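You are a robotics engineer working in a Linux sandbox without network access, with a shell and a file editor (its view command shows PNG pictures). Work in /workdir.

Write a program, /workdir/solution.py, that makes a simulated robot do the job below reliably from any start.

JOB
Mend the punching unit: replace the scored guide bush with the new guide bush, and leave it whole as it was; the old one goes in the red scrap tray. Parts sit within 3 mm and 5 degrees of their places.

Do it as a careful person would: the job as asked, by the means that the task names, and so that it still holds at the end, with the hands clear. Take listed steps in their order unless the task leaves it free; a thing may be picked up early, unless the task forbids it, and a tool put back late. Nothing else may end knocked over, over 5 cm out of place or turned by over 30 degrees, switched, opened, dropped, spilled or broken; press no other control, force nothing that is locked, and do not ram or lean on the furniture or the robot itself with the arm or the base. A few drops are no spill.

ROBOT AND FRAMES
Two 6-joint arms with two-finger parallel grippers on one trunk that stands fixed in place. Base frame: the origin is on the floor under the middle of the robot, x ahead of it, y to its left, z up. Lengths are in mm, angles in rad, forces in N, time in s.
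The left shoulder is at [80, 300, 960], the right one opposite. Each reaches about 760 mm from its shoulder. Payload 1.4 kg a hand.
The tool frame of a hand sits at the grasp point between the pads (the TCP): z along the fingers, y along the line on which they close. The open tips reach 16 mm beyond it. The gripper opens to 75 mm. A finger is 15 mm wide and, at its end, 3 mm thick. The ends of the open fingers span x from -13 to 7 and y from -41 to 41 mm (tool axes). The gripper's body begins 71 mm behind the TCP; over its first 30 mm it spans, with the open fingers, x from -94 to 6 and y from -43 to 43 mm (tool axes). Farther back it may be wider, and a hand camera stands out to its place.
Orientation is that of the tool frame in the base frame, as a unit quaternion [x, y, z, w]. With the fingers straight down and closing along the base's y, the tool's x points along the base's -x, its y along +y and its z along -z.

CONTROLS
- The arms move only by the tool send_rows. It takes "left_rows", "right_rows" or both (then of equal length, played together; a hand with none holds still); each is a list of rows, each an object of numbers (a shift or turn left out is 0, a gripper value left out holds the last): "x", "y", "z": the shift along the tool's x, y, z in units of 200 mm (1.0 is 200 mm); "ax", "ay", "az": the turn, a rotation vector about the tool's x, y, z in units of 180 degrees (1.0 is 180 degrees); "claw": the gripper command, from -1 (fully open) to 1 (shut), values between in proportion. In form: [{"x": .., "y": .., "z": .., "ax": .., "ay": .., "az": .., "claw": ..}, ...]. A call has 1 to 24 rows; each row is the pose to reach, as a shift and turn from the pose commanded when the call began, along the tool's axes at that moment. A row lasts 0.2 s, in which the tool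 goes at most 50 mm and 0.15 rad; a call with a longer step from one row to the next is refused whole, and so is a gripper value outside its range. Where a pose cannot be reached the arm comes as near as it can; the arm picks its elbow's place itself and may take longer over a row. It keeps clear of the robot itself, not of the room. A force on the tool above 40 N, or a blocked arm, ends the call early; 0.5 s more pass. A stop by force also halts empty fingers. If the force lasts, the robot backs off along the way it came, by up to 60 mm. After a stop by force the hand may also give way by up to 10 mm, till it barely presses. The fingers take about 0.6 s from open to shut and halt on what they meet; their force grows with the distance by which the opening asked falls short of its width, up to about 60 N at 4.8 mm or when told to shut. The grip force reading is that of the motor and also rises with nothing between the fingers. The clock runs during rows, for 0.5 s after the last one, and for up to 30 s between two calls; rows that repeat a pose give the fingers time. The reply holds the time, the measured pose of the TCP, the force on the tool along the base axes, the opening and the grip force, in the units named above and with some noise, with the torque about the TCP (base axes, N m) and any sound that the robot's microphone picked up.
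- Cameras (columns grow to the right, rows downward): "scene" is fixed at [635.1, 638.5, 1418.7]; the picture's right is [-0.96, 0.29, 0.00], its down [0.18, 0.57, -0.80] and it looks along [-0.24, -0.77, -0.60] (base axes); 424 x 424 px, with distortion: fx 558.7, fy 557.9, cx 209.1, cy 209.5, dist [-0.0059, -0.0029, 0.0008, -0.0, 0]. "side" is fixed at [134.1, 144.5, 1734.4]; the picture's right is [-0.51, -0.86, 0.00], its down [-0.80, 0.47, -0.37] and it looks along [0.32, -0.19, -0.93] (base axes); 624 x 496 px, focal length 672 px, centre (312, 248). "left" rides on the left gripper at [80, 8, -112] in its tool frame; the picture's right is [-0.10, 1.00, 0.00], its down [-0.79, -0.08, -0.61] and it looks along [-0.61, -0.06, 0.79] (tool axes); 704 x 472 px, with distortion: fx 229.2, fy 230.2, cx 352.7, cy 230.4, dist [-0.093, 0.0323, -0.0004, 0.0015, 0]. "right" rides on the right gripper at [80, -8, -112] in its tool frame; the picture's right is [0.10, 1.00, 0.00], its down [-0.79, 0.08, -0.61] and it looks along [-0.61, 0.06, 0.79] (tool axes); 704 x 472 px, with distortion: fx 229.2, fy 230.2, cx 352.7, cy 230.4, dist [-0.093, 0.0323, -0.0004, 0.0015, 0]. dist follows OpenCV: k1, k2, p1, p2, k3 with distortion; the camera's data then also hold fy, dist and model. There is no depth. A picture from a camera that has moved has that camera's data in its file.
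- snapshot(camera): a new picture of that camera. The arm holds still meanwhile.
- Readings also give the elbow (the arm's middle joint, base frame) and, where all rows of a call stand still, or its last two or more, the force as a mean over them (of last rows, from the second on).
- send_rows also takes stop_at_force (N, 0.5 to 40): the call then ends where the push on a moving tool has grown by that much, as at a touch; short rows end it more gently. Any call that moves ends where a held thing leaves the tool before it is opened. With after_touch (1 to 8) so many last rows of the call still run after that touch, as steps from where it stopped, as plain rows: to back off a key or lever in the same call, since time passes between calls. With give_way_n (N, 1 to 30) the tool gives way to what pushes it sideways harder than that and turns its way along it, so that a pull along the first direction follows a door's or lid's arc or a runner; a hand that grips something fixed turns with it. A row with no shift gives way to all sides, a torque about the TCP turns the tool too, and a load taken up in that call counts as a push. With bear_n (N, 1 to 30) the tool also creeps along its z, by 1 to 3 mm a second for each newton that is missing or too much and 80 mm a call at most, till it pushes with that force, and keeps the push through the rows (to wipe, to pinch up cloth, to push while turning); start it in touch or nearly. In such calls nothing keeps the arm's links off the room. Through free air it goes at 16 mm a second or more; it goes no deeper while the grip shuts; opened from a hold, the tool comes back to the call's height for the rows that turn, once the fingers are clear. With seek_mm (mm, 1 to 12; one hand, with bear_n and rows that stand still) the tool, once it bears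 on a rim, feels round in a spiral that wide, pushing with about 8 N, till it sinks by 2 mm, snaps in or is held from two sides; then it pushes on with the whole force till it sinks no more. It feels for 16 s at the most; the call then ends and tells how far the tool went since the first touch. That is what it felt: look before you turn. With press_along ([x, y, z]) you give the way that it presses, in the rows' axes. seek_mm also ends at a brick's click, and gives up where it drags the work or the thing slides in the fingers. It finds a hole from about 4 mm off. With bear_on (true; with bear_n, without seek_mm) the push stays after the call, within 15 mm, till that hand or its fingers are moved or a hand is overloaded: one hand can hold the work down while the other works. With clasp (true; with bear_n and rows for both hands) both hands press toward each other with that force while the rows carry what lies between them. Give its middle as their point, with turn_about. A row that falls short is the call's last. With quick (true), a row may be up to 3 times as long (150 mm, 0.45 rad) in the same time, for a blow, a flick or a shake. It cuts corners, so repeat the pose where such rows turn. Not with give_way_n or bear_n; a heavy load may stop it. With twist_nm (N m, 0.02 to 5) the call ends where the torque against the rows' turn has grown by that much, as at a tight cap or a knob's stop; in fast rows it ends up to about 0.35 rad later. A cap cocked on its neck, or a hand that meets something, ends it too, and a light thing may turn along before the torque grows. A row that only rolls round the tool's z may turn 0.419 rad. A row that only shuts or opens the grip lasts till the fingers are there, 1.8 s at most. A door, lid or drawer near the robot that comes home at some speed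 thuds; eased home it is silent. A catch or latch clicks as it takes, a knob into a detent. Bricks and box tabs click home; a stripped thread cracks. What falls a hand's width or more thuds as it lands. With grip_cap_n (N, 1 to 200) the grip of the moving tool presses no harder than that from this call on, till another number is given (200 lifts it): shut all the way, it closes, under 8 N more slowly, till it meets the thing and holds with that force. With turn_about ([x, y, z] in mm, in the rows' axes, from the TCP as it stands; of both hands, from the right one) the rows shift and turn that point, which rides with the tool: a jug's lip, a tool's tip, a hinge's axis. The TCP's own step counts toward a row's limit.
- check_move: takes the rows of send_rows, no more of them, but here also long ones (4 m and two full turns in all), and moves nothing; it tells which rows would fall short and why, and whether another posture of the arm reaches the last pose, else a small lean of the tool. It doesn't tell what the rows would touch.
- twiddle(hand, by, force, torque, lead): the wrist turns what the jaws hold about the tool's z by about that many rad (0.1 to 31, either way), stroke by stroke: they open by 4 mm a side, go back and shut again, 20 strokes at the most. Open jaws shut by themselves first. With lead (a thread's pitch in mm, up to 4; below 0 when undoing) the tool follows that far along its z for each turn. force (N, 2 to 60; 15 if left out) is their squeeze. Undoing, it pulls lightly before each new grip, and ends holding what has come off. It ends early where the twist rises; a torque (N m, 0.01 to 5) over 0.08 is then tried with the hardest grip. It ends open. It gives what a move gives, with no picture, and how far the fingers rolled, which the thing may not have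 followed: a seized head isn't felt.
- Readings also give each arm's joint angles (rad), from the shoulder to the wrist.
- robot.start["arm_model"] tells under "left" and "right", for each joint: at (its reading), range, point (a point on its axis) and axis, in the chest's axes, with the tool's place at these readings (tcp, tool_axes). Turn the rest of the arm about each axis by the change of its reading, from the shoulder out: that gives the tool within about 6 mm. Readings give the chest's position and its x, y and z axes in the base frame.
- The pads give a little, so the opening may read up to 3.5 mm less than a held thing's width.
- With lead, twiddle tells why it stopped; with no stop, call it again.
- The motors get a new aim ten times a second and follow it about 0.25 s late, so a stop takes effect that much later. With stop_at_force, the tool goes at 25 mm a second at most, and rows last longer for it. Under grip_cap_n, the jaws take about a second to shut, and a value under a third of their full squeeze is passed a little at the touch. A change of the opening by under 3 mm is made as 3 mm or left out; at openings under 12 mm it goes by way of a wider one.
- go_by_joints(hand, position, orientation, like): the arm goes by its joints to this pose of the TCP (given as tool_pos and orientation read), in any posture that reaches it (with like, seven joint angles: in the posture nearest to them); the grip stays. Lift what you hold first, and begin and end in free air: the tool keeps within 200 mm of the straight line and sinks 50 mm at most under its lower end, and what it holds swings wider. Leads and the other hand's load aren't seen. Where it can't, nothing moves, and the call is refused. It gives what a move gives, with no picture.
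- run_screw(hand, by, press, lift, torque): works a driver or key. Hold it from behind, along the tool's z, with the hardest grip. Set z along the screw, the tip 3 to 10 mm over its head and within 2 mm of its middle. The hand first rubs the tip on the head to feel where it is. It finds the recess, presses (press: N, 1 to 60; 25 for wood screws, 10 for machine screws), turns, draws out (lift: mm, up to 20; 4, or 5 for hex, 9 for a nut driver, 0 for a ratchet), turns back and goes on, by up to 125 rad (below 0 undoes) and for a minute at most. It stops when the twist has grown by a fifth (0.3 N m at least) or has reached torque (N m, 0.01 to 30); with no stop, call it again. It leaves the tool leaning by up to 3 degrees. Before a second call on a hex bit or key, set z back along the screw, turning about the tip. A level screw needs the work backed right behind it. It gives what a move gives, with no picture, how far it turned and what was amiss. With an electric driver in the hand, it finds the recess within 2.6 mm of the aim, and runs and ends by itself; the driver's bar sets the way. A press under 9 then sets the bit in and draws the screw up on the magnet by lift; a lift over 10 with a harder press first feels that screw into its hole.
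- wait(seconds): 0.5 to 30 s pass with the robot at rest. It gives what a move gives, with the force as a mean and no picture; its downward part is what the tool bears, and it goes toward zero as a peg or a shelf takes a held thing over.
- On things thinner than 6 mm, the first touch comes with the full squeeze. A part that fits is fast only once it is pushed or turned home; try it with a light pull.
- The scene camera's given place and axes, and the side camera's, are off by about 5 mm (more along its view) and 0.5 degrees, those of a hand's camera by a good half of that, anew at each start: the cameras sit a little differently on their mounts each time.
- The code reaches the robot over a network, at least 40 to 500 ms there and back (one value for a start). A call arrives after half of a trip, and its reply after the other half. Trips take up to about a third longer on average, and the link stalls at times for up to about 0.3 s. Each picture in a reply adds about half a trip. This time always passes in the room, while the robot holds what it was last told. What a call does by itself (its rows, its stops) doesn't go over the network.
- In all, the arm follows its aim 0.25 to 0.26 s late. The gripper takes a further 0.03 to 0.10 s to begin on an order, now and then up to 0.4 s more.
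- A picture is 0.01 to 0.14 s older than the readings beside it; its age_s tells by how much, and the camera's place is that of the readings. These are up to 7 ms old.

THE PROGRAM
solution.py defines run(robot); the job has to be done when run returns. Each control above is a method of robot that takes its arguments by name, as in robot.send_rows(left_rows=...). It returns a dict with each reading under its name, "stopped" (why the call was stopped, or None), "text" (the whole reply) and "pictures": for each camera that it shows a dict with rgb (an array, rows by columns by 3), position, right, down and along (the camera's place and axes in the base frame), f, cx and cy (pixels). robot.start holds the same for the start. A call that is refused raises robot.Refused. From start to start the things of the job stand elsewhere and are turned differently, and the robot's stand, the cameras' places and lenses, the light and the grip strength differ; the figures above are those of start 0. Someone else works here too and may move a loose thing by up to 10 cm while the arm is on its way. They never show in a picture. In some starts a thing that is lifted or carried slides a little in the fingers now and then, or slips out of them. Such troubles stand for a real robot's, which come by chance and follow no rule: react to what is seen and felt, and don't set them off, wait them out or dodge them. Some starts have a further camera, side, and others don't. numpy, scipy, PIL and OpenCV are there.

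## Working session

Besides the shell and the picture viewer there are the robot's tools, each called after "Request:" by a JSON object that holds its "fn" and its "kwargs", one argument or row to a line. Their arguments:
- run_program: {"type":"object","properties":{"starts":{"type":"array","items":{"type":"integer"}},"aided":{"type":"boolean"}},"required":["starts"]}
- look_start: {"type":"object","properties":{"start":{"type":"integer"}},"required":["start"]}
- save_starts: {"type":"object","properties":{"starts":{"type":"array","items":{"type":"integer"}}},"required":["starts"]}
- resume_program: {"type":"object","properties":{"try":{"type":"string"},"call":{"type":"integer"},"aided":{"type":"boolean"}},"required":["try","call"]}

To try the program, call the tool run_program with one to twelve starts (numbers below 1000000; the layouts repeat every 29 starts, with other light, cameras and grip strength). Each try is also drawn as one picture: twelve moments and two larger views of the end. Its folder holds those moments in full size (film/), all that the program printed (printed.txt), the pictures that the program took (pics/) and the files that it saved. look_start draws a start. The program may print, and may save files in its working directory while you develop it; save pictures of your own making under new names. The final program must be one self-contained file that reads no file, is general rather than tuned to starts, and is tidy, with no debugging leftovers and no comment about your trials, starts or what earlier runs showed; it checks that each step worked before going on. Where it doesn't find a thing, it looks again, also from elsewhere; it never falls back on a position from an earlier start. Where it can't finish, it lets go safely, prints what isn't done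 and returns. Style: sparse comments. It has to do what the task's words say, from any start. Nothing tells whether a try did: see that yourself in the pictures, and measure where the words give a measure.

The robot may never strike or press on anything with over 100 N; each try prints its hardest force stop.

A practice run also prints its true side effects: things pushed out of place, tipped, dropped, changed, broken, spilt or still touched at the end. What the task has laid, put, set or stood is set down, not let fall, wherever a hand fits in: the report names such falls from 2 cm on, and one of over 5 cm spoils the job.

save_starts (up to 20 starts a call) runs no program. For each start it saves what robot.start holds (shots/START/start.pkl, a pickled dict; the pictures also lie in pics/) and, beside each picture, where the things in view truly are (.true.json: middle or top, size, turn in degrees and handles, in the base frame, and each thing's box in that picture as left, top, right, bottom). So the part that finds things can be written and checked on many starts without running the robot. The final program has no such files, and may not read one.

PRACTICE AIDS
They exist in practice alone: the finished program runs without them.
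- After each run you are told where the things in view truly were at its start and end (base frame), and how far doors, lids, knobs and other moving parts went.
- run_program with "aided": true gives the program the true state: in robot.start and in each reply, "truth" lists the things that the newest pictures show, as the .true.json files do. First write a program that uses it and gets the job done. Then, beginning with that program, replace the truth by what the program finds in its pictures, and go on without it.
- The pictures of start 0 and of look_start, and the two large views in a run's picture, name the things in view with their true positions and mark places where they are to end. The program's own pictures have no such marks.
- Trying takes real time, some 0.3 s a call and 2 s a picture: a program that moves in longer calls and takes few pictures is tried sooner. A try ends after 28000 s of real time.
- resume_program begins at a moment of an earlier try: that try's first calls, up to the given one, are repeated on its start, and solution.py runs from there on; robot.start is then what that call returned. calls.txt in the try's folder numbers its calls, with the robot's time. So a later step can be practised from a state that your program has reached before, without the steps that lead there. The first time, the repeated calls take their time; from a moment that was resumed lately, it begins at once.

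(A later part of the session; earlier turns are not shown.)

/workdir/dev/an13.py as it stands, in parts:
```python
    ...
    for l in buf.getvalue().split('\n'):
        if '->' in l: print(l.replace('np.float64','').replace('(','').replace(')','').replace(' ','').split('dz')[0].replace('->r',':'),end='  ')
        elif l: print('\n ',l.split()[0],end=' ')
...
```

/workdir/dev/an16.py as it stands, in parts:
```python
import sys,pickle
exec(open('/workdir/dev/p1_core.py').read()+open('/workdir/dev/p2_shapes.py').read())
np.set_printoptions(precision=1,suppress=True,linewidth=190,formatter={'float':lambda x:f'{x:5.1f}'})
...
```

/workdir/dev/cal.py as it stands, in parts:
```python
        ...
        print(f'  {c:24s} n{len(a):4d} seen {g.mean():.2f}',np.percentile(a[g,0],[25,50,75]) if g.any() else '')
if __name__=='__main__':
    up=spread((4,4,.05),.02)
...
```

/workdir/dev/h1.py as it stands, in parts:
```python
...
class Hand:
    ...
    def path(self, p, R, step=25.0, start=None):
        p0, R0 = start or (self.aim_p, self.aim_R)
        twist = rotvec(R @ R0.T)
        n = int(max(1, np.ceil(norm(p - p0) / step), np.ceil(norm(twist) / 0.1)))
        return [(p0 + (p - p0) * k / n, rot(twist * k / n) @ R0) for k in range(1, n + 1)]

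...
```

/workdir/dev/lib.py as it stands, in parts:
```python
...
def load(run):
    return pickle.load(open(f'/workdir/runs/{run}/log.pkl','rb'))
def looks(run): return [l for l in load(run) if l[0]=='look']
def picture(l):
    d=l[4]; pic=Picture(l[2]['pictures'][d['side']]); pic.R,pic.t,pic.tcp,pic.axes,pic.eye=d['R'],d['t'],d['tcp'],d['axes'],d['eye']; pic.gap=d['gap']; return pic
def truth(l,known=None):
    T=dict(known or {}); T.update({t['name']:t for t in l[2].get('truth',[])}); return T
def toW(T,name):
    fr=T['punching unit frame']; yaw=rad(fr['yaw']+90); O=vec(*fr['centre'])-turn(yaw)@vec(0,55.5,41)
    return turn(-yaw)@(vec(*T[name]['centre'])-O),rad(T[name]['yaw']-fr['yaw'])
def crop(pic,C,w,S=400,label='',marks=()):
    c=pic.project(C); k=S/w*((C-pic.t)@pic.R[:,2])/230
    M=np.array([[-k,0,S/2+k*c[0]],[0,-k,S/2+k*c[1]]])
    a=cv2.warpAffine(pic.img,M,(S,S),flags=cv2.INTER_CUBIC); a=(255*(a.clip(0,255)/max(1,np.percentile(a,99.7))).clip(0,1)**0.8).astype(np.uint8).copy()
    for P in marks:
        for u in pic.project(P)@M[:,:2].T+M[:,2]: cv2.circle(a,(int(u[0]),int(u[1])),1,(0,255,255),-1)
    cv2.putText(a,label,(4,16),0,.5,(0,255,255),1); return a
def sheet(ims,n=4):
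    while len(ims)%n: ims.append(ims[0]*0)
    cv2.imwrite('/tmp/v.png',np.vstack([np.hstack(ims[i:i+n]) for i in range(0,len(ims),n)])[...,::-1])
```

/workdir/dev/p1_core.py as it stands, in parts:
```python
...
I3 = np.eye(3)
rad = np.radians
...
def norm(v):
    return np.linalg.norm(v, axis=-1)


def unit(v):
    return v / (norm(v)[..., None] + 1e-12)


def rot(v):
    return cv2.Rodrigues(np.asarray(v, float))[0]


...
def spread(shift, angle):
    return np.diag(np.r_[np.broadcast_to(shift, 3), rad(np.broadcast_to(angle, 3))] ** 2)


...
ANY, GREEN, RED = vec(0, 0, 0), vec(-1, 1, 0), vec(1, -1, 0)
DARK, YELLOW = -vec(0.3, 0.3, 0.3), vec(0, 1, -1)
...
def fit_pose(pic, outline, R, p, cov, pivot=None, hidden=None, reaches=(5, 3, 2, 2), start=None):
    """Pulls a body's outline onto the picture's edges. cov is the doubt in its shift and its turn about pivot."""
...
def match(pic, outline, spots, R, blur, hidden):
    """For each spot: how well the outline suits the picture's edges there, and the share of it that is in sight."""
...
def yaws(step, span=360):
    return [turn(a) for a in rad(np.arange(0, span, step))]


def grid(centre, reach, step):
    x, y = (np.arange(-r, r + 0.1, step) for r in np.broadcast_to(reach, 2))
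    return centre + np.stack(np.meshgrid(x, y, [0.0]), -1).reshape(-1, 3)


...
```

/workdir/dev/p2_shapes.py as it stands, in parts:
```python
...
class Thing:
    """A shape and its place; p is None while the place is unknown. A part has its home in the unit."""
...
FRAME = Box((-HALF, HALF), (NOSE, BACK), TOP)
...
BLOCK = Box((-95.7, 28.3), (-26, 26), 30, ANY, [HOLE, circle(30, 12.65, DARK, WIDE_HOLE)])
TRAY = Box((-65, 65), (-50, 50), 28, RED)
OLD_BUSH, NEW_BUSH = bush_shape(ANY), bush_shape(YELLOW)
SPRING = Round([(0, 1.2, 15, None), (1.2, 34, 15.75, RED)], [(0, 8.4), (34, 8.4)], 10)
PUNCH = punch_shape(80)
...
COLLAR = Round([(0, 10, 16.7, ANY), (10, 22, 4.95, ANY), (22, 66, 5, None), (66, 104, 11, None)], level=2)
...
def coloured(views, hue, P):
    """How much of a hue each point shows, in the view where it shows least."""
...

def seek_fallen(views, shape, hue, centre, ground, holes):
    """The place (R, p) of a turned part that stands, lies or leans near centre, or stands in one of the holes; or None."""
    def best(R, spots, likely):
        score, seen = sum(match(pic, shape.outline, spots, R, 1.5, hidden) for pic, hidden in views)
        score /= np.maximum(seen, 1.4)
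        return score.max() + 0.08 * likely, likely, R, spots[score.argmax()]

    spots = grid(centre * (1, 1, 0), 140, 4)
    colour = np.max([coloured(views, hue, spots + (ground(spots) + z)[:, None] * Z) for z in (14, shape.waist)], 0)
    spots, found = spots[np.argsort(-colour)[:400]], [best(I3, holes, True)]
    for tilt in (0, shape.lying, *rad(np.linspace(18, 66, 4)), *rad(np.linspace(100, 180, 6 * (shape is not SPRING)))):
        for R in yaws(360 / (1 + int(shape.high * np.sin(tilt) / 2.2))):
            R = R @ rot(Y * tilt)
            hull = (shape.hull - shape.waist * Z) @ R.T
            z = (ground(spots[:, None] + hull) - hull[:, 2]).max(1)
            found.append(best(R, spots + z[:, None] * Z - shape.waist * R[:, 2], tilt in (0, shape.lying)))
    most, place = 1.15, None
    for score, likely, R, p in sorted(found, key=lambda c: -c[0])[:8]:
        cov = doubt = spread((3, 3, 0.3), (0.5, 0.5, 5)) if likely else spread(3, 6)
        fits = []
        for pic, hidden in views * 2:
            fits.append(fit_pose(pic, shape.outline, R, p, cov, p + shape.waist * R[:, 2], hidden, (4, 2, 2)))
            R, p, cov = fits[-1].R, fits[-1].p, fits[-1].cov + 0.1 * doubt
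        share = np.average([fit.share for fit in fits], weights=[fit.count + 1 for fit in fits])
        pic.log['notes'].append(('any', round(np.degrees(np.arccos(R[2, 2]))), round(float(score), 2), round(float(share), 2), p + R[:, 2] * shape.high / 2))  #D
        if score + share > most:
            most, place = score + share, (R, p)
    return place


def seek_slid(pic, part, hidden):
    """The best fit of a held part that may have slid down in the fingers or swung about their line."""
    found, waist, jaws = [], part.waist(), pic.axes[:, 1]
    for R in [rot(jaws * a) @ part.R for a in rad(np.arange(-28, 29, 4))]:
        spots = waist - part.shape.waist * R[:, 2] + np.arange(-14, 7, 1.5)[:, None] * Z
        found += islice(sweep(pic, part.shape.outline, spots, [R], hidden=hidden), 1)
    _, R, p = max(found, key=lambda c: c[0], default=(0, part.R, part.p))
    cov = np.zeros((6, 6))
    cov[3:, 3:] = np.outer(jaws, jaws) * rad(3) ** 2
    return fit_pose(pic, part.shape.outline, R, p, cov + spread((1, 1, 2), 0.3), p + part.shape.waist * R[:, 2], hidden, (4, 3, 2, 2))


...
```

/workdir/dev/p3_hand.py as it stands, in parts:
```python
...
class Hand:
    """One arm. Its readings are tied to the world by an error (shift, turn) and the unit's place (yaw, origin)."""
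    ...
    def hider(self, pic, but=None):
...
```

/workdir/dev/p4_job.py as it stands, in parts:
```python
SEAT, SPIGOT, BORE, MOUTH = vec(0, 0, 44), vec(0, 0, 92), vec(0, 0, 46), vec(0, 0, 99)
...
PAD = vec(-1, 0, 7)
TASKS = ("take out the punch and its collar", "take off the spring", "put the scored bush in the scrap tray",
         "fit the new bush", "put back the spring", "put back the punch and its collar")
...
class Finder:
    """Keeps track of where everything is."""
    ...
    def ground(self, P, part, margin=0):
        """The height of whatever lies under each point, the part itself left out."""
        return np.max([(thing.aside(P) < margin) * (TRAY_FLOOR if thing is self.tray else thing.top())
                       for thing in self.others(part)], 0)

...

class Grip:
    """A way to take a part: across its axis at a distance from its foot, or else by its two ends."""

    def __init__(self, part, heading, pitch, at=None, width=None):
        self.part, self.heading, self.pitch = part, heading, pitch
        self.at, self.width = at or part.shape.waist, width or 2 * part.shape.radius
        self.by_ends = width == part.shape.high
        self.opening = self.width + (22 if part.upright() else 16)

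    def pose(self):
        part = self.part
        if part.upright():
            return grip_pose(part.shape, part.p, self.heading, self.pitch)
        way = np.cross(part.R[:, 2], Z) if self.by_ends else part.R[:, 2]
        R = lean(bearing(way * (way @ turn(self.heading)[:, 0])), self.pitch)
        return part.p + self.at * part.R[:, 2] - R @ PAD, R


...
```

```bash
cd /workdir; cat dev/lib.py; cat dev/sum.py; ls runs | tail -12
```

```text
import sys,pickle,time,glob
exec(''.join(open(f'/workdir/dev/{p}.py').read() for p in ('p1_core','p2_shapes','p3_hand')))
np.set_printoptions(precision=1,suppress=True,linewidth=200)
def load(run):
    return pickle.load(open(f'/workdir/runs/{run}/log.pkl','rb'))
def looks(run): return [l for l in load(run) if l[0]=='look']
def picture(l):
    d=l[4]; pic=Picture(l[2]['pictures'][d['side']]); pic.R,pic.t,pic.tcp,pic.axes,pic.eye=d['R'],d['t'],d['tcp'],d['axes'],d['eye']; pic.gap=d['gap']; return pic
def truth(l,known=None):
    T=dict(known or {}); T.update({t['name']:t for t in l[2].get('truth',[])}); return T
def toW(T,name):
    fr=T['punching unit frame']; yaw=rad(fr['yaw']+90); O=vec(*fr['centre'])-turn(yaw)@vec(0,55.5,41)
    return turn(-yaw)@(vec(*T[name]['centre'])-O),rad(T[name]['yaw']-fr['yaw'])
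def crop(pic,C,w,S=400,label='',marks=()):
    c=pic.project(C); k=S/w*((C-pic.t)@pic.R[:,2])/230
    M=np.array([[-k,0,S/2+k*c[0]],[0,-k,S/2+k*c[1]]])
    a=cv2.warpAffine(pic.img,M,(S,S),flags=cv2.INTER_CUBIC); a=(255*(a.clip(0,255)/max(1,np.percentile(a,99.7))).clip(0,1)**0.8).astype(np.uint8).copy()
    for P in marks:
        for u in pic.project(P)@M[:,:2].T+M[:,2]: cv2.circle(a,(int(u[0]),int(u[1])),1,(0,255,255),-1)
    cv2.putText(a,label,(4,16),0,.5,(0,255,255),1); return a
def sheet(ims,n=4):
    while len(ims)%n: ims.append(ims[0]*0)
    cv2.imwrite('/tmp/v.png',np.vstack([np.hstack(ims[i:i+n]) for i in range(0,len(ims),n)])[...,::-1])
exec(open('/workdir/dev/lib.py').read())
NAME={'punch':('headed punch',52),'spring':('stripper spring',17),'scored bush':('scored guide bush',27.5),'new bush':('guide bush',27.5)}
def f(v): return '('+' '.join(f'{x:.0f}' for x in np.ravel(v))+')'
for run in sys.argv[1:]:
    run=run.rstrip('/').split('/')[-1]; print('==',run,open(f'/workdir/runs/{run}/printed.txt').read()[-300:].replace('\n',' | ')); T={}; k=-1; call=0; notes=[]
    for l in load(run):
        if l[0]=='look':
            k+=1; call+=1; T=truth(l,T); notes=[n for n in l[4]['notes'] if n[0]=='any']
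            if not l[4]['share']>.62 and l[1]!='lookout': print(f'  {k} unplaced {l[1]} {l[4]["share"]:.2f}')
            if notes: 
                b=sorted(notes,key=lambda n:-n[2]-n[3]); o=[n for n in b if norm(n[4]-b[0][4])>12]
                print(f'  {k} any',*b[0][1:4],'other',*(o[0][1:4] if o else ''))
        elif l[0]=='send':
            call+=1
            if l[2]['stopped']: print('  STOP',l[2]['stopped'][:70])
        elif l[0]=='drop': print(f' {k} c{call} drop',l[1],f(l[2]))
        elif l[0]=='astray' and 'slipped' not in l[1]: print(f' {k} c{call}',l[1])
        elif l[0]=='turn': print('  turn',l[2],'at',round(l[3]),'sw/pitch',l[5],l[6],'->',f(l[7]),l[8],l[9])
        elif l[0]=='found':
            n,h=NAME[l[1]]; c=l[2]+h*l[3]
            print('  found',l[1],f(c),f't{np.degrees(np.arccos(np.clip(l[3][2],-1,1))):.0f}',*(['err',f(c-toW(T,n)[0]),'T',T[n].get('tilt')] if n in T else []))
027_start0
027_start18
027_start40
028_start2
028_start27
028_start9
029_start1
029_start12
029_start18
029_start20
029_start27
029_start6
```

```bash
cd /workdir; cat > dev/sf.py <<'EOF'
exec(open('/workdir/dev/lib.py').read())
exec(open('/workdir/dev/p4_job.py').read().split('class Grip')[0])
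NAME={'punch':('headed punch',52),'spring':('stripper spring',17),'scored bush':('scored guide bush',27.5),'new bush':('guide bush',27.5)}
import os
def cases():
    if os.path.exists('/tmp/cases.pkl'): return pickle.load(open('/tmp/cases.pkl','rb'))
    out=[]
    for run in sorted(os.listdir('/workdir/runs')):
        if run<'028' or not os.path.exists(f'/workdir/runs/{run}/log.pkl'): continue
        L=load(run); T={}; k=-1; vs=[]; part=None
        for l in L:
            if l[0]=='drop': part=l[1]
            if l[0]=='astray':
                for n in NAME:
                    if n in l[1]: part=n
            if l[0]=='look':
                k+=1; T=truth(l,T)
                if l[1]=='views' and l[4]['share']>.62: vs.append(l)
                elif l[1]!='views': vs=[]
                if any(n[0]=='any' for n in l[4]['notes']):
                    seen=[t['name'] for v in vs[-3:] for t in v[2].get('truth',[])]
                    n=NAME[part][0]
                    out.append(dict(run=run,k=k,part=part,vs=vs[-3:],true=toW(T,n)[0] if n in seen else None,tilt=T[n].get('tilt') if n in T else None,notes=l[4]['notes'])); vs=[]
    pickle.dump(out,open('/tmp/cases.pkl','wb')); return out
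class H: pass
def setup(c):
    F=Finder.__new__(Finder)
    F.frame,F.block,F.tray=Thing('frame',FRAME),Thing('tool block',BLOCK),Thing('scrap tray',TRAY)
    F.old,F.new=Thing("scored bush", OLD_BUSH, SEAT, DARK), Thing("new bush", NEW_BUSH, SEAT, YELLOW)
    F.spring,F.punch=Thing("spring", SPRING, SPIGOT, RED), Thing("punch", PUNCH, BORE, DARK)
    F.things=[F.frame,F.block,F.tray,F.old,F.new,F.spring,F.punch]
    d=c['vs'][-1][4]
    for t in F.things: t.R,t.p=d['things'][t.name]
    if norm(F.punch.p[:2])>10: F.punch.shape=COLLAR
    part=next(t for t in F.things if t.name==c['part']); views=[]
    for l in c['vs']:
        pic=picture(l); pic.log={'notes':[]}; h=H(); h.gap=pic.gap; h.things=F.things
        views.append((pic,Hand.hider(h,pic,part)))
    p=views[0][0]; 
    target=np.mean([v[0].tcp+40*unit(np.cross(v[0].axes[:,1],Z)) for v in views],0)*(1,1,0)
    return F,part,views,target
if __name__=='__main__':
  for i,c in enumerate(cases()):
    if len(sys.argv)>1 and str(i) not in sys.argv[1].split(','): continue
    F,part,views,target=setup(c); t=time.time()
    holes=part.home+np.arange(56)[:,None]*Z
    r=seek_fallen(views,part.whole,part.hue,target,lambda P:F.ground(P,part,-2),holes)
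    N=[n for v in views for n in v[0].log['notes'] if n[0]=='any']; tr=c['true']
    good=[n for n in N if tr is not None and norm(n[4]-tr)<9]; bad=[n for n in N if tr is None or norm(n[4]-tr)>15]
    b=lambda N: max([(round(n[2]+n[3],2),n[1],n[2],n[3]) for n in N],default='')
    print(i,c['run'][2:].replace('start',''),c['k'],c['part'][:3],len(views),None if tr is None else tr.round().astype(int),'' if tr is None else int(np.abs(tr-target)[:2].max()),c['tilt'],'good',b(good),'bad',b(bad)[:1],'FOUND' if r else '-')
EOF
time python3 dev/sf.py
```

```text
Traceback (most recent call last):
  File "/workdir/dev/sf.py", line 45, in <module>
    F,part,views,target=setup(c); t=time.time()
                        ~~~~~^^^
  File "/workdir/dev/sf.py", line 32, in setup
    d=c['vs'][-1][4]
      ~~~~~~~^^^^
IndexError: list index out of range

real	0m2.871s
user	0m1.224s
sys	0m1.351s
```

```bash
cd /workdir; python3 - <<'EOF'
exec(open('/workdir/dev/lib.py').read())
import collections
for r in ('028_start2','029_start12'):
    print(r,collections.Counter(l[1] for l in looks(r)))
    print([ (k,l[1]) for k,l in enumerate(looks(r)) if any(n[0]=='any' for n in l[4]['notes'])])
EOF
```

```text
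028_start2 Counter({'grasp': 20, 'close_in': 20, 'recover': 15, 'lift': 9, 'wring': 7, 'release': 6, 'bring': 5, 'tip_depth': 5, 'check': 5, 'thread': 3, 'lookout': 2, 'find': 2, 'lower_collar': 2, 'lay': 2, 'rub': 2, 'lower_punch': 1, 'work': 1})
[(22, 'recover'), (43, 'recover'), (54, 'recover'), (61, 'recover'), (69, 'recover')]
029_start12 Counter({'views': 26, 'close_in': 14, 'grasp': 10, 'wring': 5, 'lift': 4, 'lookout': 2, 'find': 2, 'tip_depth': 2, 'release': 2, 'lay': 2, 'bring': 1, 'thread': 1, 'lower_collar': 1, 'check': 1})
[(22, 'views'), (35, 'views'), (51, 'views'), (59, 'views'), (62, 'views'), (65, 'views'), (69, 'views'), (72, 'views')]
```

```bash
cd /workdir; sed -i "s/if l\[1\]=='views' and/if l[1] in('views','recover') and/; s/elif l\[1\]!='views': vs/elif l[1] not in('views','recover'): vs/" dev/sf.py; rm /tmp/cases.pkl; time python3 dev/sf.py
```

```text
Still running in the background as job /tmp/bash_jobs.1000/03be5f6aa45e (pid 7665).<string>:223: RuntimeWarning: Mean of empty slice.
numpy/_core/_methods.py:136: RuntimeWarning: invalid value encountered in divide
  ret = um.true_divide(
```

```bash
sleep 120; cat /tmp/bash_jobs.1000/03be5f6aa45e/stdout; ls /tmp/bash_jobs.1000/03be5f6aa45e; top -bn1 | head -12
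```

```text
pid
stderr
stdout
waiter
top - 17:06:38 up  9:27,  0 users,  load average: 1.00, 0.97, 0.79
Tasks: 82 total, 2 running, 80 sleep, 0 d-sleep, 0 stopped, 0 zombie
%Cpu(s): 50.0 us,  0.0 sy,  0.0 ni, 47.6 id,  2.4 wa,  0.0 hi,  0.0 si,  0.0 st 
MiB Mem :   3984.7 total,   3079.6 free,    780.5 used,    358.0 buff/cache     
MiB Swap:      0.0 total,      0.0 free,      0.0 used.   3204.2 avail Mem 

  PID USER      PR  NI    VIRT    RES    SHR S  %CPU  %MEM     TIME+ COMMAND
 7669 agent     20   0  842716 457692  47552 R 103.7  11.2  14:23.42 python3.13
    1 root      10 -10   66732  13912  10072 S   0.0   0.3   2:00.30 process_a+
    2 root      20   0       0      0      0 S   0.0   0.0   0:00.01 kthreadd
    3 root      20   0       0      0      0 S   0.0   0.0   0:00.00 pool_work+
    4 root       0 -20       0      0      0 I   0.0   0.0   0:00.00 kworker/R+
```

```bash
cd /workdir; python3 - <<'EOF'
exec(open('/workdir/dev/lib.py').read())
import os
lo=[]
for run in sorted(os.listdir('runs')):
    if run<'025' or not os.path.exists(f'runs/{run}/log.pkl'): continue
    L=[l for l in load(run) if l[0]=='send']
    q=np.array([l[2][l[1]+'_joint angles'] for l in L]); k=q[:,1].argmin()
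    print(run,L[k][1],np.round(q[k],2).tolist(),L[k][2][L[k][1]+'_tool_pos'],[ (l[2]['stopped'] or l[2]['text'])[:150] for l in L if 'body' in l[2]['text']][:1])
st=pickle.load(open('runs/029_start27/tape.pkl','rb'))[0]; print(st['arm_model']['left']['range'], st['arm_model']['left']['point'])
EOF
cat /tmp/bash_jobs.1000/03be5f6aa45e/stdout
```

```text
025_start16 left [-0.0, -0.36, 0.0, 1.85, 1.21, 1.57, 0.0] [289.2, 300.8, 1051.3] []
025_start25 left [-0.0, -0.36, 0.0, 1.85, 1.21, 1.57, 0.0] [289.0, 300.4, 1051.2] []
025_start27 left [-0.1, -0.48, 0.0, 1.96, 1.41, 1.54, -0.02] [213.4, 310.8, 1032.6] []
025_start28 left [0.0, -0.36, 0.0, 1.85, 1.21, 1.57, 0.0] [289.6, 299.3, 1051.2] []
027_start0 left [0.0, -0.36, 0.0, 1.85, 1.21, 1.57, 0.01] [289.4, 299.7, 1051.2] []
027_start18 left [0.0, -0.36, 0.0, 1.85, 1.22, 1.57, 0.0] [288.1, 300.1, 1050.5] []
027_start40 left [-0.0, -0.37, 0.0, 1.86, 1.2, 1.57, -0.0] [288.4, 300.5, 1049.3] []
028_start2 right [0.0, -0.36, 0.0, 1.85, 1.21, 1.58, 0.0] [289.2, -299.8, 1051.1] []
028_start27 left [-0.1, -0.49, 0.0, 1.96, 1.41, 1.54, -0.02] [212.2, 311.0, 1034.0] []
028_start9 right [-0.0, -0.36, 0.0, 1.85, 1.22, 1.57, 0.0] [286.7, -300.1, 1049.1] []
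029_start1 right [0.0, -0.36, 0.0, 1.85, 1.21, 1.57, 0.0] [288.8, -299.9, 1051.0] []
029_start12 right [0.0, -0.36, 0.0, 1.85, 1.21, 1.58, 0.0] [289.5, -300.9, 1050.5] []
029_start18 left [-0.18, -0.45, 0.0, 1.94, 1.33, 1.63, 0.01] [234.2, 341.9, 1034.4] []
029_start20 left [0.0, -0.36, 0.0, 1.84, 1.22, 1.58, 0.01] [288.9, 301.1, 1051.4] []
029_start27 left [-0.33, -0.75, 0.0, 2.07, 1.44, 1.53, -0.05] [166.5, 332.4, 1033.4] ['clock: 363.0\nleft_tool_pos: [186.1, 313.3, 965.1]\nleft_orientation: [-0.109, 0.979, 0.011, 0.17]\nleft_ft_force: [-1.1, 0.2, 1.9]\nleft_moment: [0.01, 0']
029_start6 left [0.02, -0.37, 0.0, 1.85, 1.21, 1.58, 0.02] [287.8, 297.7, 1050.9] []
[[-2.58309, 3.01942], [-1.53589, 2.05949], [0.0, 0.0], [0.03491, 3.05433], [-1.53589, 1.53589], [0.03491, 3.10669], [-2.05949, 2.05949]] [[60.0, 300.0, -40.9], [80.0, 300.1, 0.0], [80.0, 300.1, 0.0], [46.6, 299.9, 261.9], [295.9, 301.4, 300.5], [335.8, 301.7, 226.7], [296.5, 301.9, 191.2]]
```

```bash
cd /workdir; python3 - <<'EOF'
exec(open('/workdir/dev/lib.py').read())
L=[l for l in load('029_start27') if l[0]=='send']
for i,l in enumerate(L):
    if 'body' in l[2]['text']:
        print(i,len(L),l[2]['stopped'],[x for x in l[2]['text'].split('\n') if 'body' in x],l[7])
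        for m in L[i-2:i+1]: print(m[2]['left_tool_pos'],m[2]['left_joint angles'],m[2]['left_elbow'],m[3])
EOF
cat /tmp/bash_jobs.1000/03be5f6aa45e/stdout
```

```text
143 299 None ["left hand out of reach, approached as far as the arm can: row 4 (row 4: the arm would meet the robot's body; short by 6.0 mm and 0.0 rad)"] 16
[358.1, 250.1, 998.3] [0.162, 0.119, 0.0, 1.607, 1.328, 1.792, 1.056] [109.9, 292.1, 1222.1] [357.9 251.  998.4]
[166.5, 332.4, 1033.4] [-0.333, -0.752, 0.0, 2.068, 1.44, 1.532, -0.047] [-91.0, 247.0, 1153.0] [ 164.2  329.7 1031.1]
[186.1, 313.3, 965.1] [-0.112, -0.745, 0.0, 2.349, 1.197, 1.593, 0.106] [-98.1, 282.0, 1153.9] [257.7 252.8 816.7]
145 299 None ["left hand out of reach, approached as far as the arm can: row 3 (row 3: the arm would meet the robot's body; short by 11.0 mm and 0.0 rad)"] 14
[186.1, 313.3, 965.1] [-0.112, -0.745, 0.0, 2.349, 1.197, 1.593, 0.106] [-98.1, 282.0, 1153.9] [257.7 252.8 816.7]
[187.0, 310.5, 1000.4] [-0.094, -0.691, 0.0, 2.183, 1.319, 1.593, 0.122] [-87.0, 286.0, 1164.0] [ 185.   311.  1006.1]
[198.4, 301.1, 953.9] [-0.009, -0.654, 0.0, 2.358, 1.143, 1.618, 0.185] [-81.0, 299.0, 1169.0] [261.6 255.6 818.6]
```

```bash
sleep 240; cat /tmp/bash_jobs.1000/03be5f6aa45e/stdout; ls /tmp/bash_jobs.1000/03be5f6aa45e;  cd /workdir; python3 -c "
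import pickle;print(len(pickle.load(open('/tmp/cases.pkl','rb'))))"
```

```text
pid
stderr
stdout
waiter
67
```

```bash
cat /tmp/bash_jobs.1000/03be5f6aa45e/stdout | sed 's/np.float64//g' | cut -c1-110
```

```text
0 8_2 22 spr 3 [  1   0 109] 30 0 good (1.85, 1, 0.93, 0.92) bad  FOUND
1 8_2 43 sco 3 [-114   84   15] 101 80 good  bad (1.09,) -
2 8_2 54 sco 3 [-12 220  19] 24 81 good (1.2, 81, 0.44, 0.76) bad (1.03,) FOUND
3 8_2 61 new 2 [ -57 -182   27] 16 0 good (1.69, 1, 0.87, 0.82) bad  FOUND
4 8_2 69 new 2 [ -63 -182   27] 18 0 good (1.69, 1, 0.85, 0.84) bad  FOUND
5 8_27 24 spr 3 [18 43 97] 13 90 good (1.37, 92, 0.74, 0.63) bad  FOUND
6 8_27 34 spr 3 [-84 120  17] 7 0 good (1.73, 0, 0.92, 0.81) bad (0.99,) FOUND
7 8_9 36 sco 3 [-60 188  31] 31 43 good (1.48, 43, 0.58, 0.9) bad (0.81,) FOUND
8 8_9 47 sco 3 [ -9 222  31] 4 0 good (1.64, 1, 0.76, 0.88) bad  FOUND
9 8_9 55 new 3 [-80  21  27] 12 0 good (1.69, 1, 0.87, 0.82) bad  FOUND
10 8_9 63 new 3 [-85  19  27] 13 0 good (1.71, 0, 0.89, 0.82) bad  FOUND
11 8_9 85 spr 3 [-8 43 97] 39 90 good (1.3, 89, 0.63, 0.67) bad  FOUND
12 8_9 95 spr 3 [  5 127  99] 5 0 good (1.46, 1, 0.66, 0.8) bad (0.77,) FOUND
13 8_9 103 spr 3 [-5 70 99] 22 0 good (1.76, 1, 0.89, 0.87) bad  FOUND
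14 9_1 36 sco 3 [-238 -198 -724] 272 81 good  bad (1.03,) -
15 9_1 40 sco 3 [-238 -198 -724] 224 81 good  bad (0.97,) -
16 9_1 43 sco 3 [-238 -198 -724] 218 81 good  bad (0.62,) -
17 9_1 47 sco 3 [-238 -198 -724] 405 81 good  bad (0.86,) -
18 9_1 50 sco 3 [-238 -198 -724] 328 81 good  bad (0.74,) -
19 9_1 58 new 3 [-140 -312 -724] 228 81 good  bad (0.55,) -
20 9_1 61 new 3 [-140 -312 -724] 363 81 good  bad (0.95,) -
21 9_1 64 new 3 [-140 -312 -724] 160 81 good  bad (0.93,) -
22 9_1 68 new 3 [-140 -312 -724] 520 81 good  bad (0.91,) -
23 9_1 71 new 3 [-140 -312 -724] 362 81 good  bad (0.93,) -
24 9_12 22 spr 3 [ 1 70 99] 23 0 good (1.54, 1, 0.7, 0.84) bad  FOUND
25 9_12 35 sco 3 [-63 156  15] 43 81 good (1.29, 81, 0.49, 0.8) bad (0.93,) FOUND
26 9_12 51 sco 3 [ -9 226  19] 23 81 good (1.48, 81, 0.62, 0.86) bad (0.8,) FOUND
27 9_12 59 new 3 [ -10 -154   16] 20 81 good (0.77, 177, 0.39, 0.38) bad (0.88,) -
28 9_12 62 new 3 [ -10 -154   16] 204 81 good  bad (0.92,) -
29 9_12 65 new 3 [ -10 -154   16] 8 81 good  bad (0.82,) -
30 9_12 69 new 3 [ -10 -154   16] 363 81 good  bad (0.89,) -
31 9_12 72 new 3 [ -10 -154   16] 200 81 good  bad (0.83,) -
32 9_18 26 spr 3 [  0   0 109] 2 0 good (1.85, 1, 0.92, 0.93) bad (0.73,) FOUND
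33 9_18 35 spr 3 [  0   0 109] 26 0 good (1.78, 1, 0.91, 0.87) bad (0.89,) FOUND
34 9_18 44 spr 3 [-18  81  99] 15 0 good (1.91, 0, 0.98, 0.93) bad  FOUND
35 9_18 58 sco 3 [-15  69 143] 23 0 good (1.42, 0, 0.56, 0.86) bad (0.97,) FOUND
36 9_18 66 sco 3 [-69 121  16] 49 81 good (1.27, 81, 0.44, 0.83) bad (1.0,) FOUND
37 9_18 77 sco 3 [ -9 215  20] 17 81 good (1.09, 81, 0.44, 0.65) bad (0.86,) -
38 9_18 80 sco 3 [ -9 215  20] 165 81 good  bad (0.99,) -
39 9_18 85 sco 3 [ -9 215  20] 328 81 good  bad (0.75,) -
40 9_18 88 sco 3 [ -9 215  20] 16 81 good (1.24, 81, 0.46, 0.78) bad (0.88,) FOUND
41 9_18 98 new 3 [-13  10  95] 18 70 good (1.21, 78, 0.62, 0.59) bad (0.86,) FOUND
42 9_18 108 new 3 [ -5 120 109] 0 0 good (1.48, 1, 0.72, 0.76) bad  FOUND
43 9_18 116 new 3 [ 11 -42  27] 38 146 good (0.8, 0, 0.36, 0.44) bad (0.79,) -
44 9_18 119 new 3 [ 11 -42  27] 92 146 good  bad (0.67,) -
45 9_18 124 new 3 [ 11 -42  27] 71 146 good (0.85, 154, 0.34, 0.51) bad (0.74,) -
46 9_18 128 new 3 [ 11 -42  27] 276 146 good  bad (0.88,) -
47 9_18 131 new 3 [ 11 -42  27] 93 146 good  bad (0.71,) -
48 9_20 22 spr 3 [13 90 99] 21 0 good (1.57, 1, 0.77, 0.8) bad (0.86,) FOUND
49 9_20 36 sco 3 [ -7  48 109] 31 0 good (1.52, 1, 0.67, 0.85) bad (0.89,) FOUND
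50 9_20 45 sco 3 [-15  62 109] 11 0 good (1.59, 0, 0.71, 0.88) bad (1.26,) FOUND
51 9_20 61 new 3 [ -97 -188   16] 39 81 good (0.93, 81, 0.38, 0.55) bad (0.65,) -
52 9_20 64 new 3 [ -97 -188   16] 242 81 good  bad (0.88,) -
53 9_20 67 new 3 [ -97 -188   16] 77 81 good (1.2, 81, 0.44, 0.76) bad (0.73,) FOUND
54 9_20 71 new 3 [ -97 -188   16] 11 81 good (1.4, 80, 0.64, 0.76) bad (0.85,) FOUND
55 9_20 83 new 3 [-82 118  27] 2 0 good (1.66, 1, 0.8, 0.86) bad  FOUND
56 9_20 87 new 3 [-67  46  16] 73 81 good (1.16, 81, 0.44, 0.72) bad (0.98,) FOUND
57 9_20 97 new 3 [ -3  50 109] 4 0 good (1.44, 0, 0.67, 0.77) bad  FOUND
58 9_20 105 new 3 [ -3  50 109] 4 0 good (1.51, 0, 0.74, 0.77) bad  FOUND
59 9_20 123 spr 3 [10 92 99] 9 0 good (1.66, 1, 0.85, 0.81) bad (0.82,) FOUND
60 9_27 26 spr 3 [ -2   8 113] 25 20 good (1.49, 20, 0.63, 0.86) bad  FOUND
61 9_27 36 spr 3 [-3 55 99] 2 0 good (1.86, 1, 0.93, 0.93) bad (1.01,) FOUND
62 9_27 58 sco 3 [-98 162  16] 84 81 good  bad (0.85,) -
63 9_27 77 spr 3 [ 5 66 99] 18 0 good (1.91, 1, 0.96, 0.95) bad (1.05,) FOUND
64 9_6 24 spr 3 [-1 80 99] 32 0 good (1.63, 0, 0.77, 0.86) bad (0.78,) FOUND
65 9_6 37 sco 3 [ 51 108  16] 88 81 good (0.82, 81, 0.44, 0.38) bad  -
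66 9_6 47 new 3 [-75 -92  57] 68 147 good (1.27, 145, 0.62, 0.65) bad (0.93,) FOUND
```

```bash
cd /workdir; cat > dev/sfv.py <<'EOF'
import sys; A=sys.argv[1]; __name__='x'
exec(open('/workdir/dev/sf.py').read())
C=cases(); ims=[]
for i in map(int,A.split(',')):
    c=C[i]; F,part,views,target=setup(c)
    for (pic,hid),l in zip(views,c['vs']):
        ims.append(crop(pic,c['true'],130,260,f"{i} {l[4]['share']:.2f} {l[4]['count']}",[c['true'][None]]))
sheet(ims,6)
EOF
python3 dev/sfv.py 27,51,1,62,65,43,37,56
```

```text
(no output)
```

View /tmp/v.png

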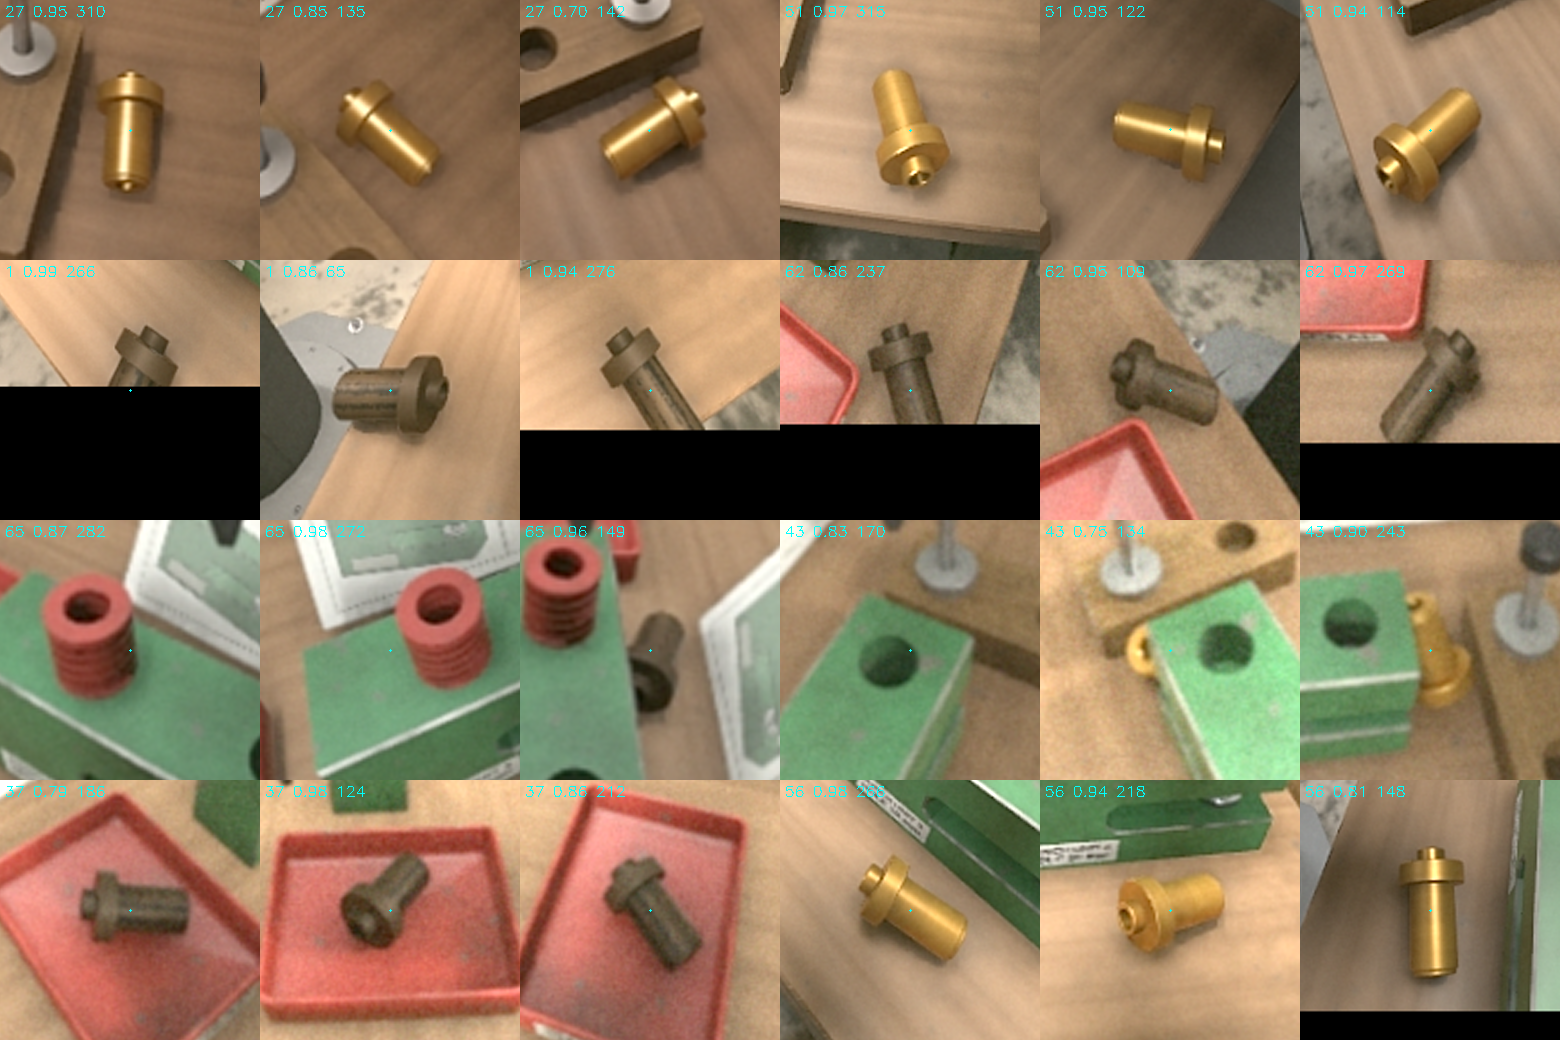

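```bash
cd /workdir; mkdir -p dev/old/ctx8a; cp dev/p?_*.py dev/old/ctx8a/; python3 - <<'EOF'
s=open('dev/p2_shapes.py').read()
a=s.index('def seek_fallen'); b=s.index('def seek_slid')
s=s[:a]+'''def seek_fallen(views, shape, hue, centre, ground, holes):
    """The place (R, p) of a turned part that stands, lies or leans near centre, or stands in one of the holes; or None."""
    def best(R, spots, likely):
        score, seen = sum(match(pic, shape.outline, spots, R, 2.5, hidden) for pic, hidden in views)
        score /= np.maximum(seen, 1.4)
        return score.max() + 0.08 * likely, likely, R, spots[score.argmax()]

    spots = grid(centre * (1, 1, 0), 140, 4)
    colour = np.max([coloured(views, hue, spots + (ground(spots) + z)[:, None] * Z) for z in (14, shape.waist)], 0)
    spots, found = spots[np.argsort(-colour)[:400]], [best(I3, holes, True)]
    for tilt in (0, shape.lying, *rad(np.linspace(18, 66, 4)), *rad(np.linspace(100, 180, 6 * (shape is not SPRING)))):
        for R in yaws(360 / (1 + int(shape.high * np.sin(tilt) / 2.2))):
            R = R @ rot(Y * tilt)
            hull = (shape.hull - shape.waist * Z) @ R.T
            z = (ground(spots[:, None] + hull) - hull[:, 2]).max(1)
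            found.append(best(R, spots + z[:, None] * Z - shape.waist * R[:, 2], tilt in (0, shape.lying)))
    most, place = 1.3, None
    for coarse, likely, R, p in sorted(found, key=lambda c: -c[0])[:14]:
        cov = doubt = spread((3, 3, 0.3), (0.5, 0.5, 5)) if likely else spread(3, 6)
        total = np.zeros(3)
        for k, (pic, hidden) in enumerate(views * 3):
            fit = fit_pose(pic, shape.outline, R, p, cov, p + shape.waist * R[:, 2], hidden, (6, 4, 2) if k < 3 else (4, 2, 2))
            R, p, cov = fit.R, fit.p, fit.cov + 0.15 * doubt
            if k >= 2 * len(views):
                score, seen = match(pic, shape.outline, p[None], R, 1.0, hidden)[:, 0]
                total += score, fit.share * seen, seen
        score, share = total[:2] / max(total[2], 1.4)
        pic.log['notes'].append(('any', round(np.degrees(np.arccos(R[2, 2]))), round(float(score) + 0.08 * likely, 2), round(float(share), 2), p + R[:, 2] * shape.high / 2, round(coarse, 2)))  #D
        if score + share + 0.08 * likely > most:
            most, place = score + share + 0.08 * likely, (R, p)
    return place


'''+s[b:]
open('dev/p2_shapes.py','w').write(s)
s=open('dev/sf.py').read()
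s=s.replace("(round(n[2]+n[3],2),n[1],n[2],n[3])","(round(n[2]+n[3],2),n[1],n[2],n[3],float(n[5]),int(norm(n[4]-tr)) if tr is not None else 0)").replace("'FOUND' if r else '-')","'FOUND' if r else '-',flush=True)")
open('dev/sf.py','w').write(s)
EOF
export OMP_NUM_THREADS=1 OPENBLAS_NUM_THREADS=1
(python3 dev/sf.py 1,2,5,11,25,27,29,36,37,41 > /tmp/a.txt 2>&1 &) ; python3 dev/sf.py 43,45,50,51,53,56,62,65,66,14 >/tmp/b.txt 2>&1; sleep 20; cat /tmp/a.txt /tmp/b.txt
```

```text
1 8_2 43 sco 3 [-114   84   15] 101 80 good (0.74, 131, 0.33, 0.41, 0.47, 8) bad (0.93,) -
2 8_2 54 sco 3 [-12 220  19] 24 81 good (1.41, 81, 0.68, 0.73, 0.46, 2) bad (0.92,) FOUND
5 8_27 24 spr 3 [18 43 97] 13 90 good (1.46, 90, 0.8, 0.66, 0.49, 0) bad  FOUND
11 8_9 85 spr 3 [-8 43 97] 39 90 good (1.46, 89, 0.75, 0.71, 0.5, 1) bad (0.69,) FOUND
25 9_12 35 sco 3 [-63 156  15] 43 81 good (1.54, 82, 0.74, 0.8, 0.53, 4) bad (0.8,) FOUND
27 9_12 59 new 3 [ -10 -154   16] 20 81 good (0.6, 148, 0.25, 0.35, 0.44, 8) bad (0.67,) -
29 9_12 65 new 3 [ -10 -154   16] 8 81 good  bad (0.76,) -
36 9_18 66 sco 3 [-69 121  16] 49 81 good (1.47, 81, 0.63, 0.84, 0.42, 1) bad (1.22,) FOUND
37 9_18 77 sco 3 [ -9 215  20] 17 81 good (1.06, 81, 0.51, 0.55, 0.44, 8) bad (0.77,) -
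41 9_18 98 new 3 [-13  10  95] 18 70 good (1.45, 70, 0.72, 0.73, 0.46, 0) bad (0.9,) FOUND
14 9_1 36 sco 3 [-238 -198 -724] 272 81 good  bad (1.05,) -
43 9_18 116 new 3 [ 11 -42  27] 38 146 good (0.69, 1, 0.33, 0.36, 0.36, 4) bad (0.76,) -
45 9_18 124 new 3 [ 11 -42  27] 71 146 good (0.77, 154, 0.25, 0.52, 0.39, 6) bad (0.92,) -
50 9_20 45 sco 3 [-15  62 109] 11 0 good (1.7, 0, 0.82, 0.88, 0.68, 1) bad (1.15,) FOUND
51 9_20 61 new 3 [ -97 -188   16] 39 81 good (0.79, 80, 0.4, 0.39, 0.43, 4) bad (0.64,) -
53 9_20 67 new 3 [ -97 -188   16] 77 81 good (1.41, 81, 0.66, 0.75, 0.43, 2) bad (0.7,) FOUND
56 9_20 87 new 3 [-67  46  16] 73 81 good (1.39, 81, 0.65, 0.74, 0.41, 1) bad (0.73,) FOUND
62 9_27 58 sco 3 [-98 162  16] 84 81 good (0.83, 119, 0.34, 0.49, 0.46, 7) bad (0.77,) -
65 9_6 37 sco 3 [ 51 108  16] 88 81 good  bad (0.92,) -
66 9_6 47 new 3 [-75 -92  57] 68 147 good (1.21, 146, 0.63, 0.58, 0.51, 5) bad (0.99,) -
```

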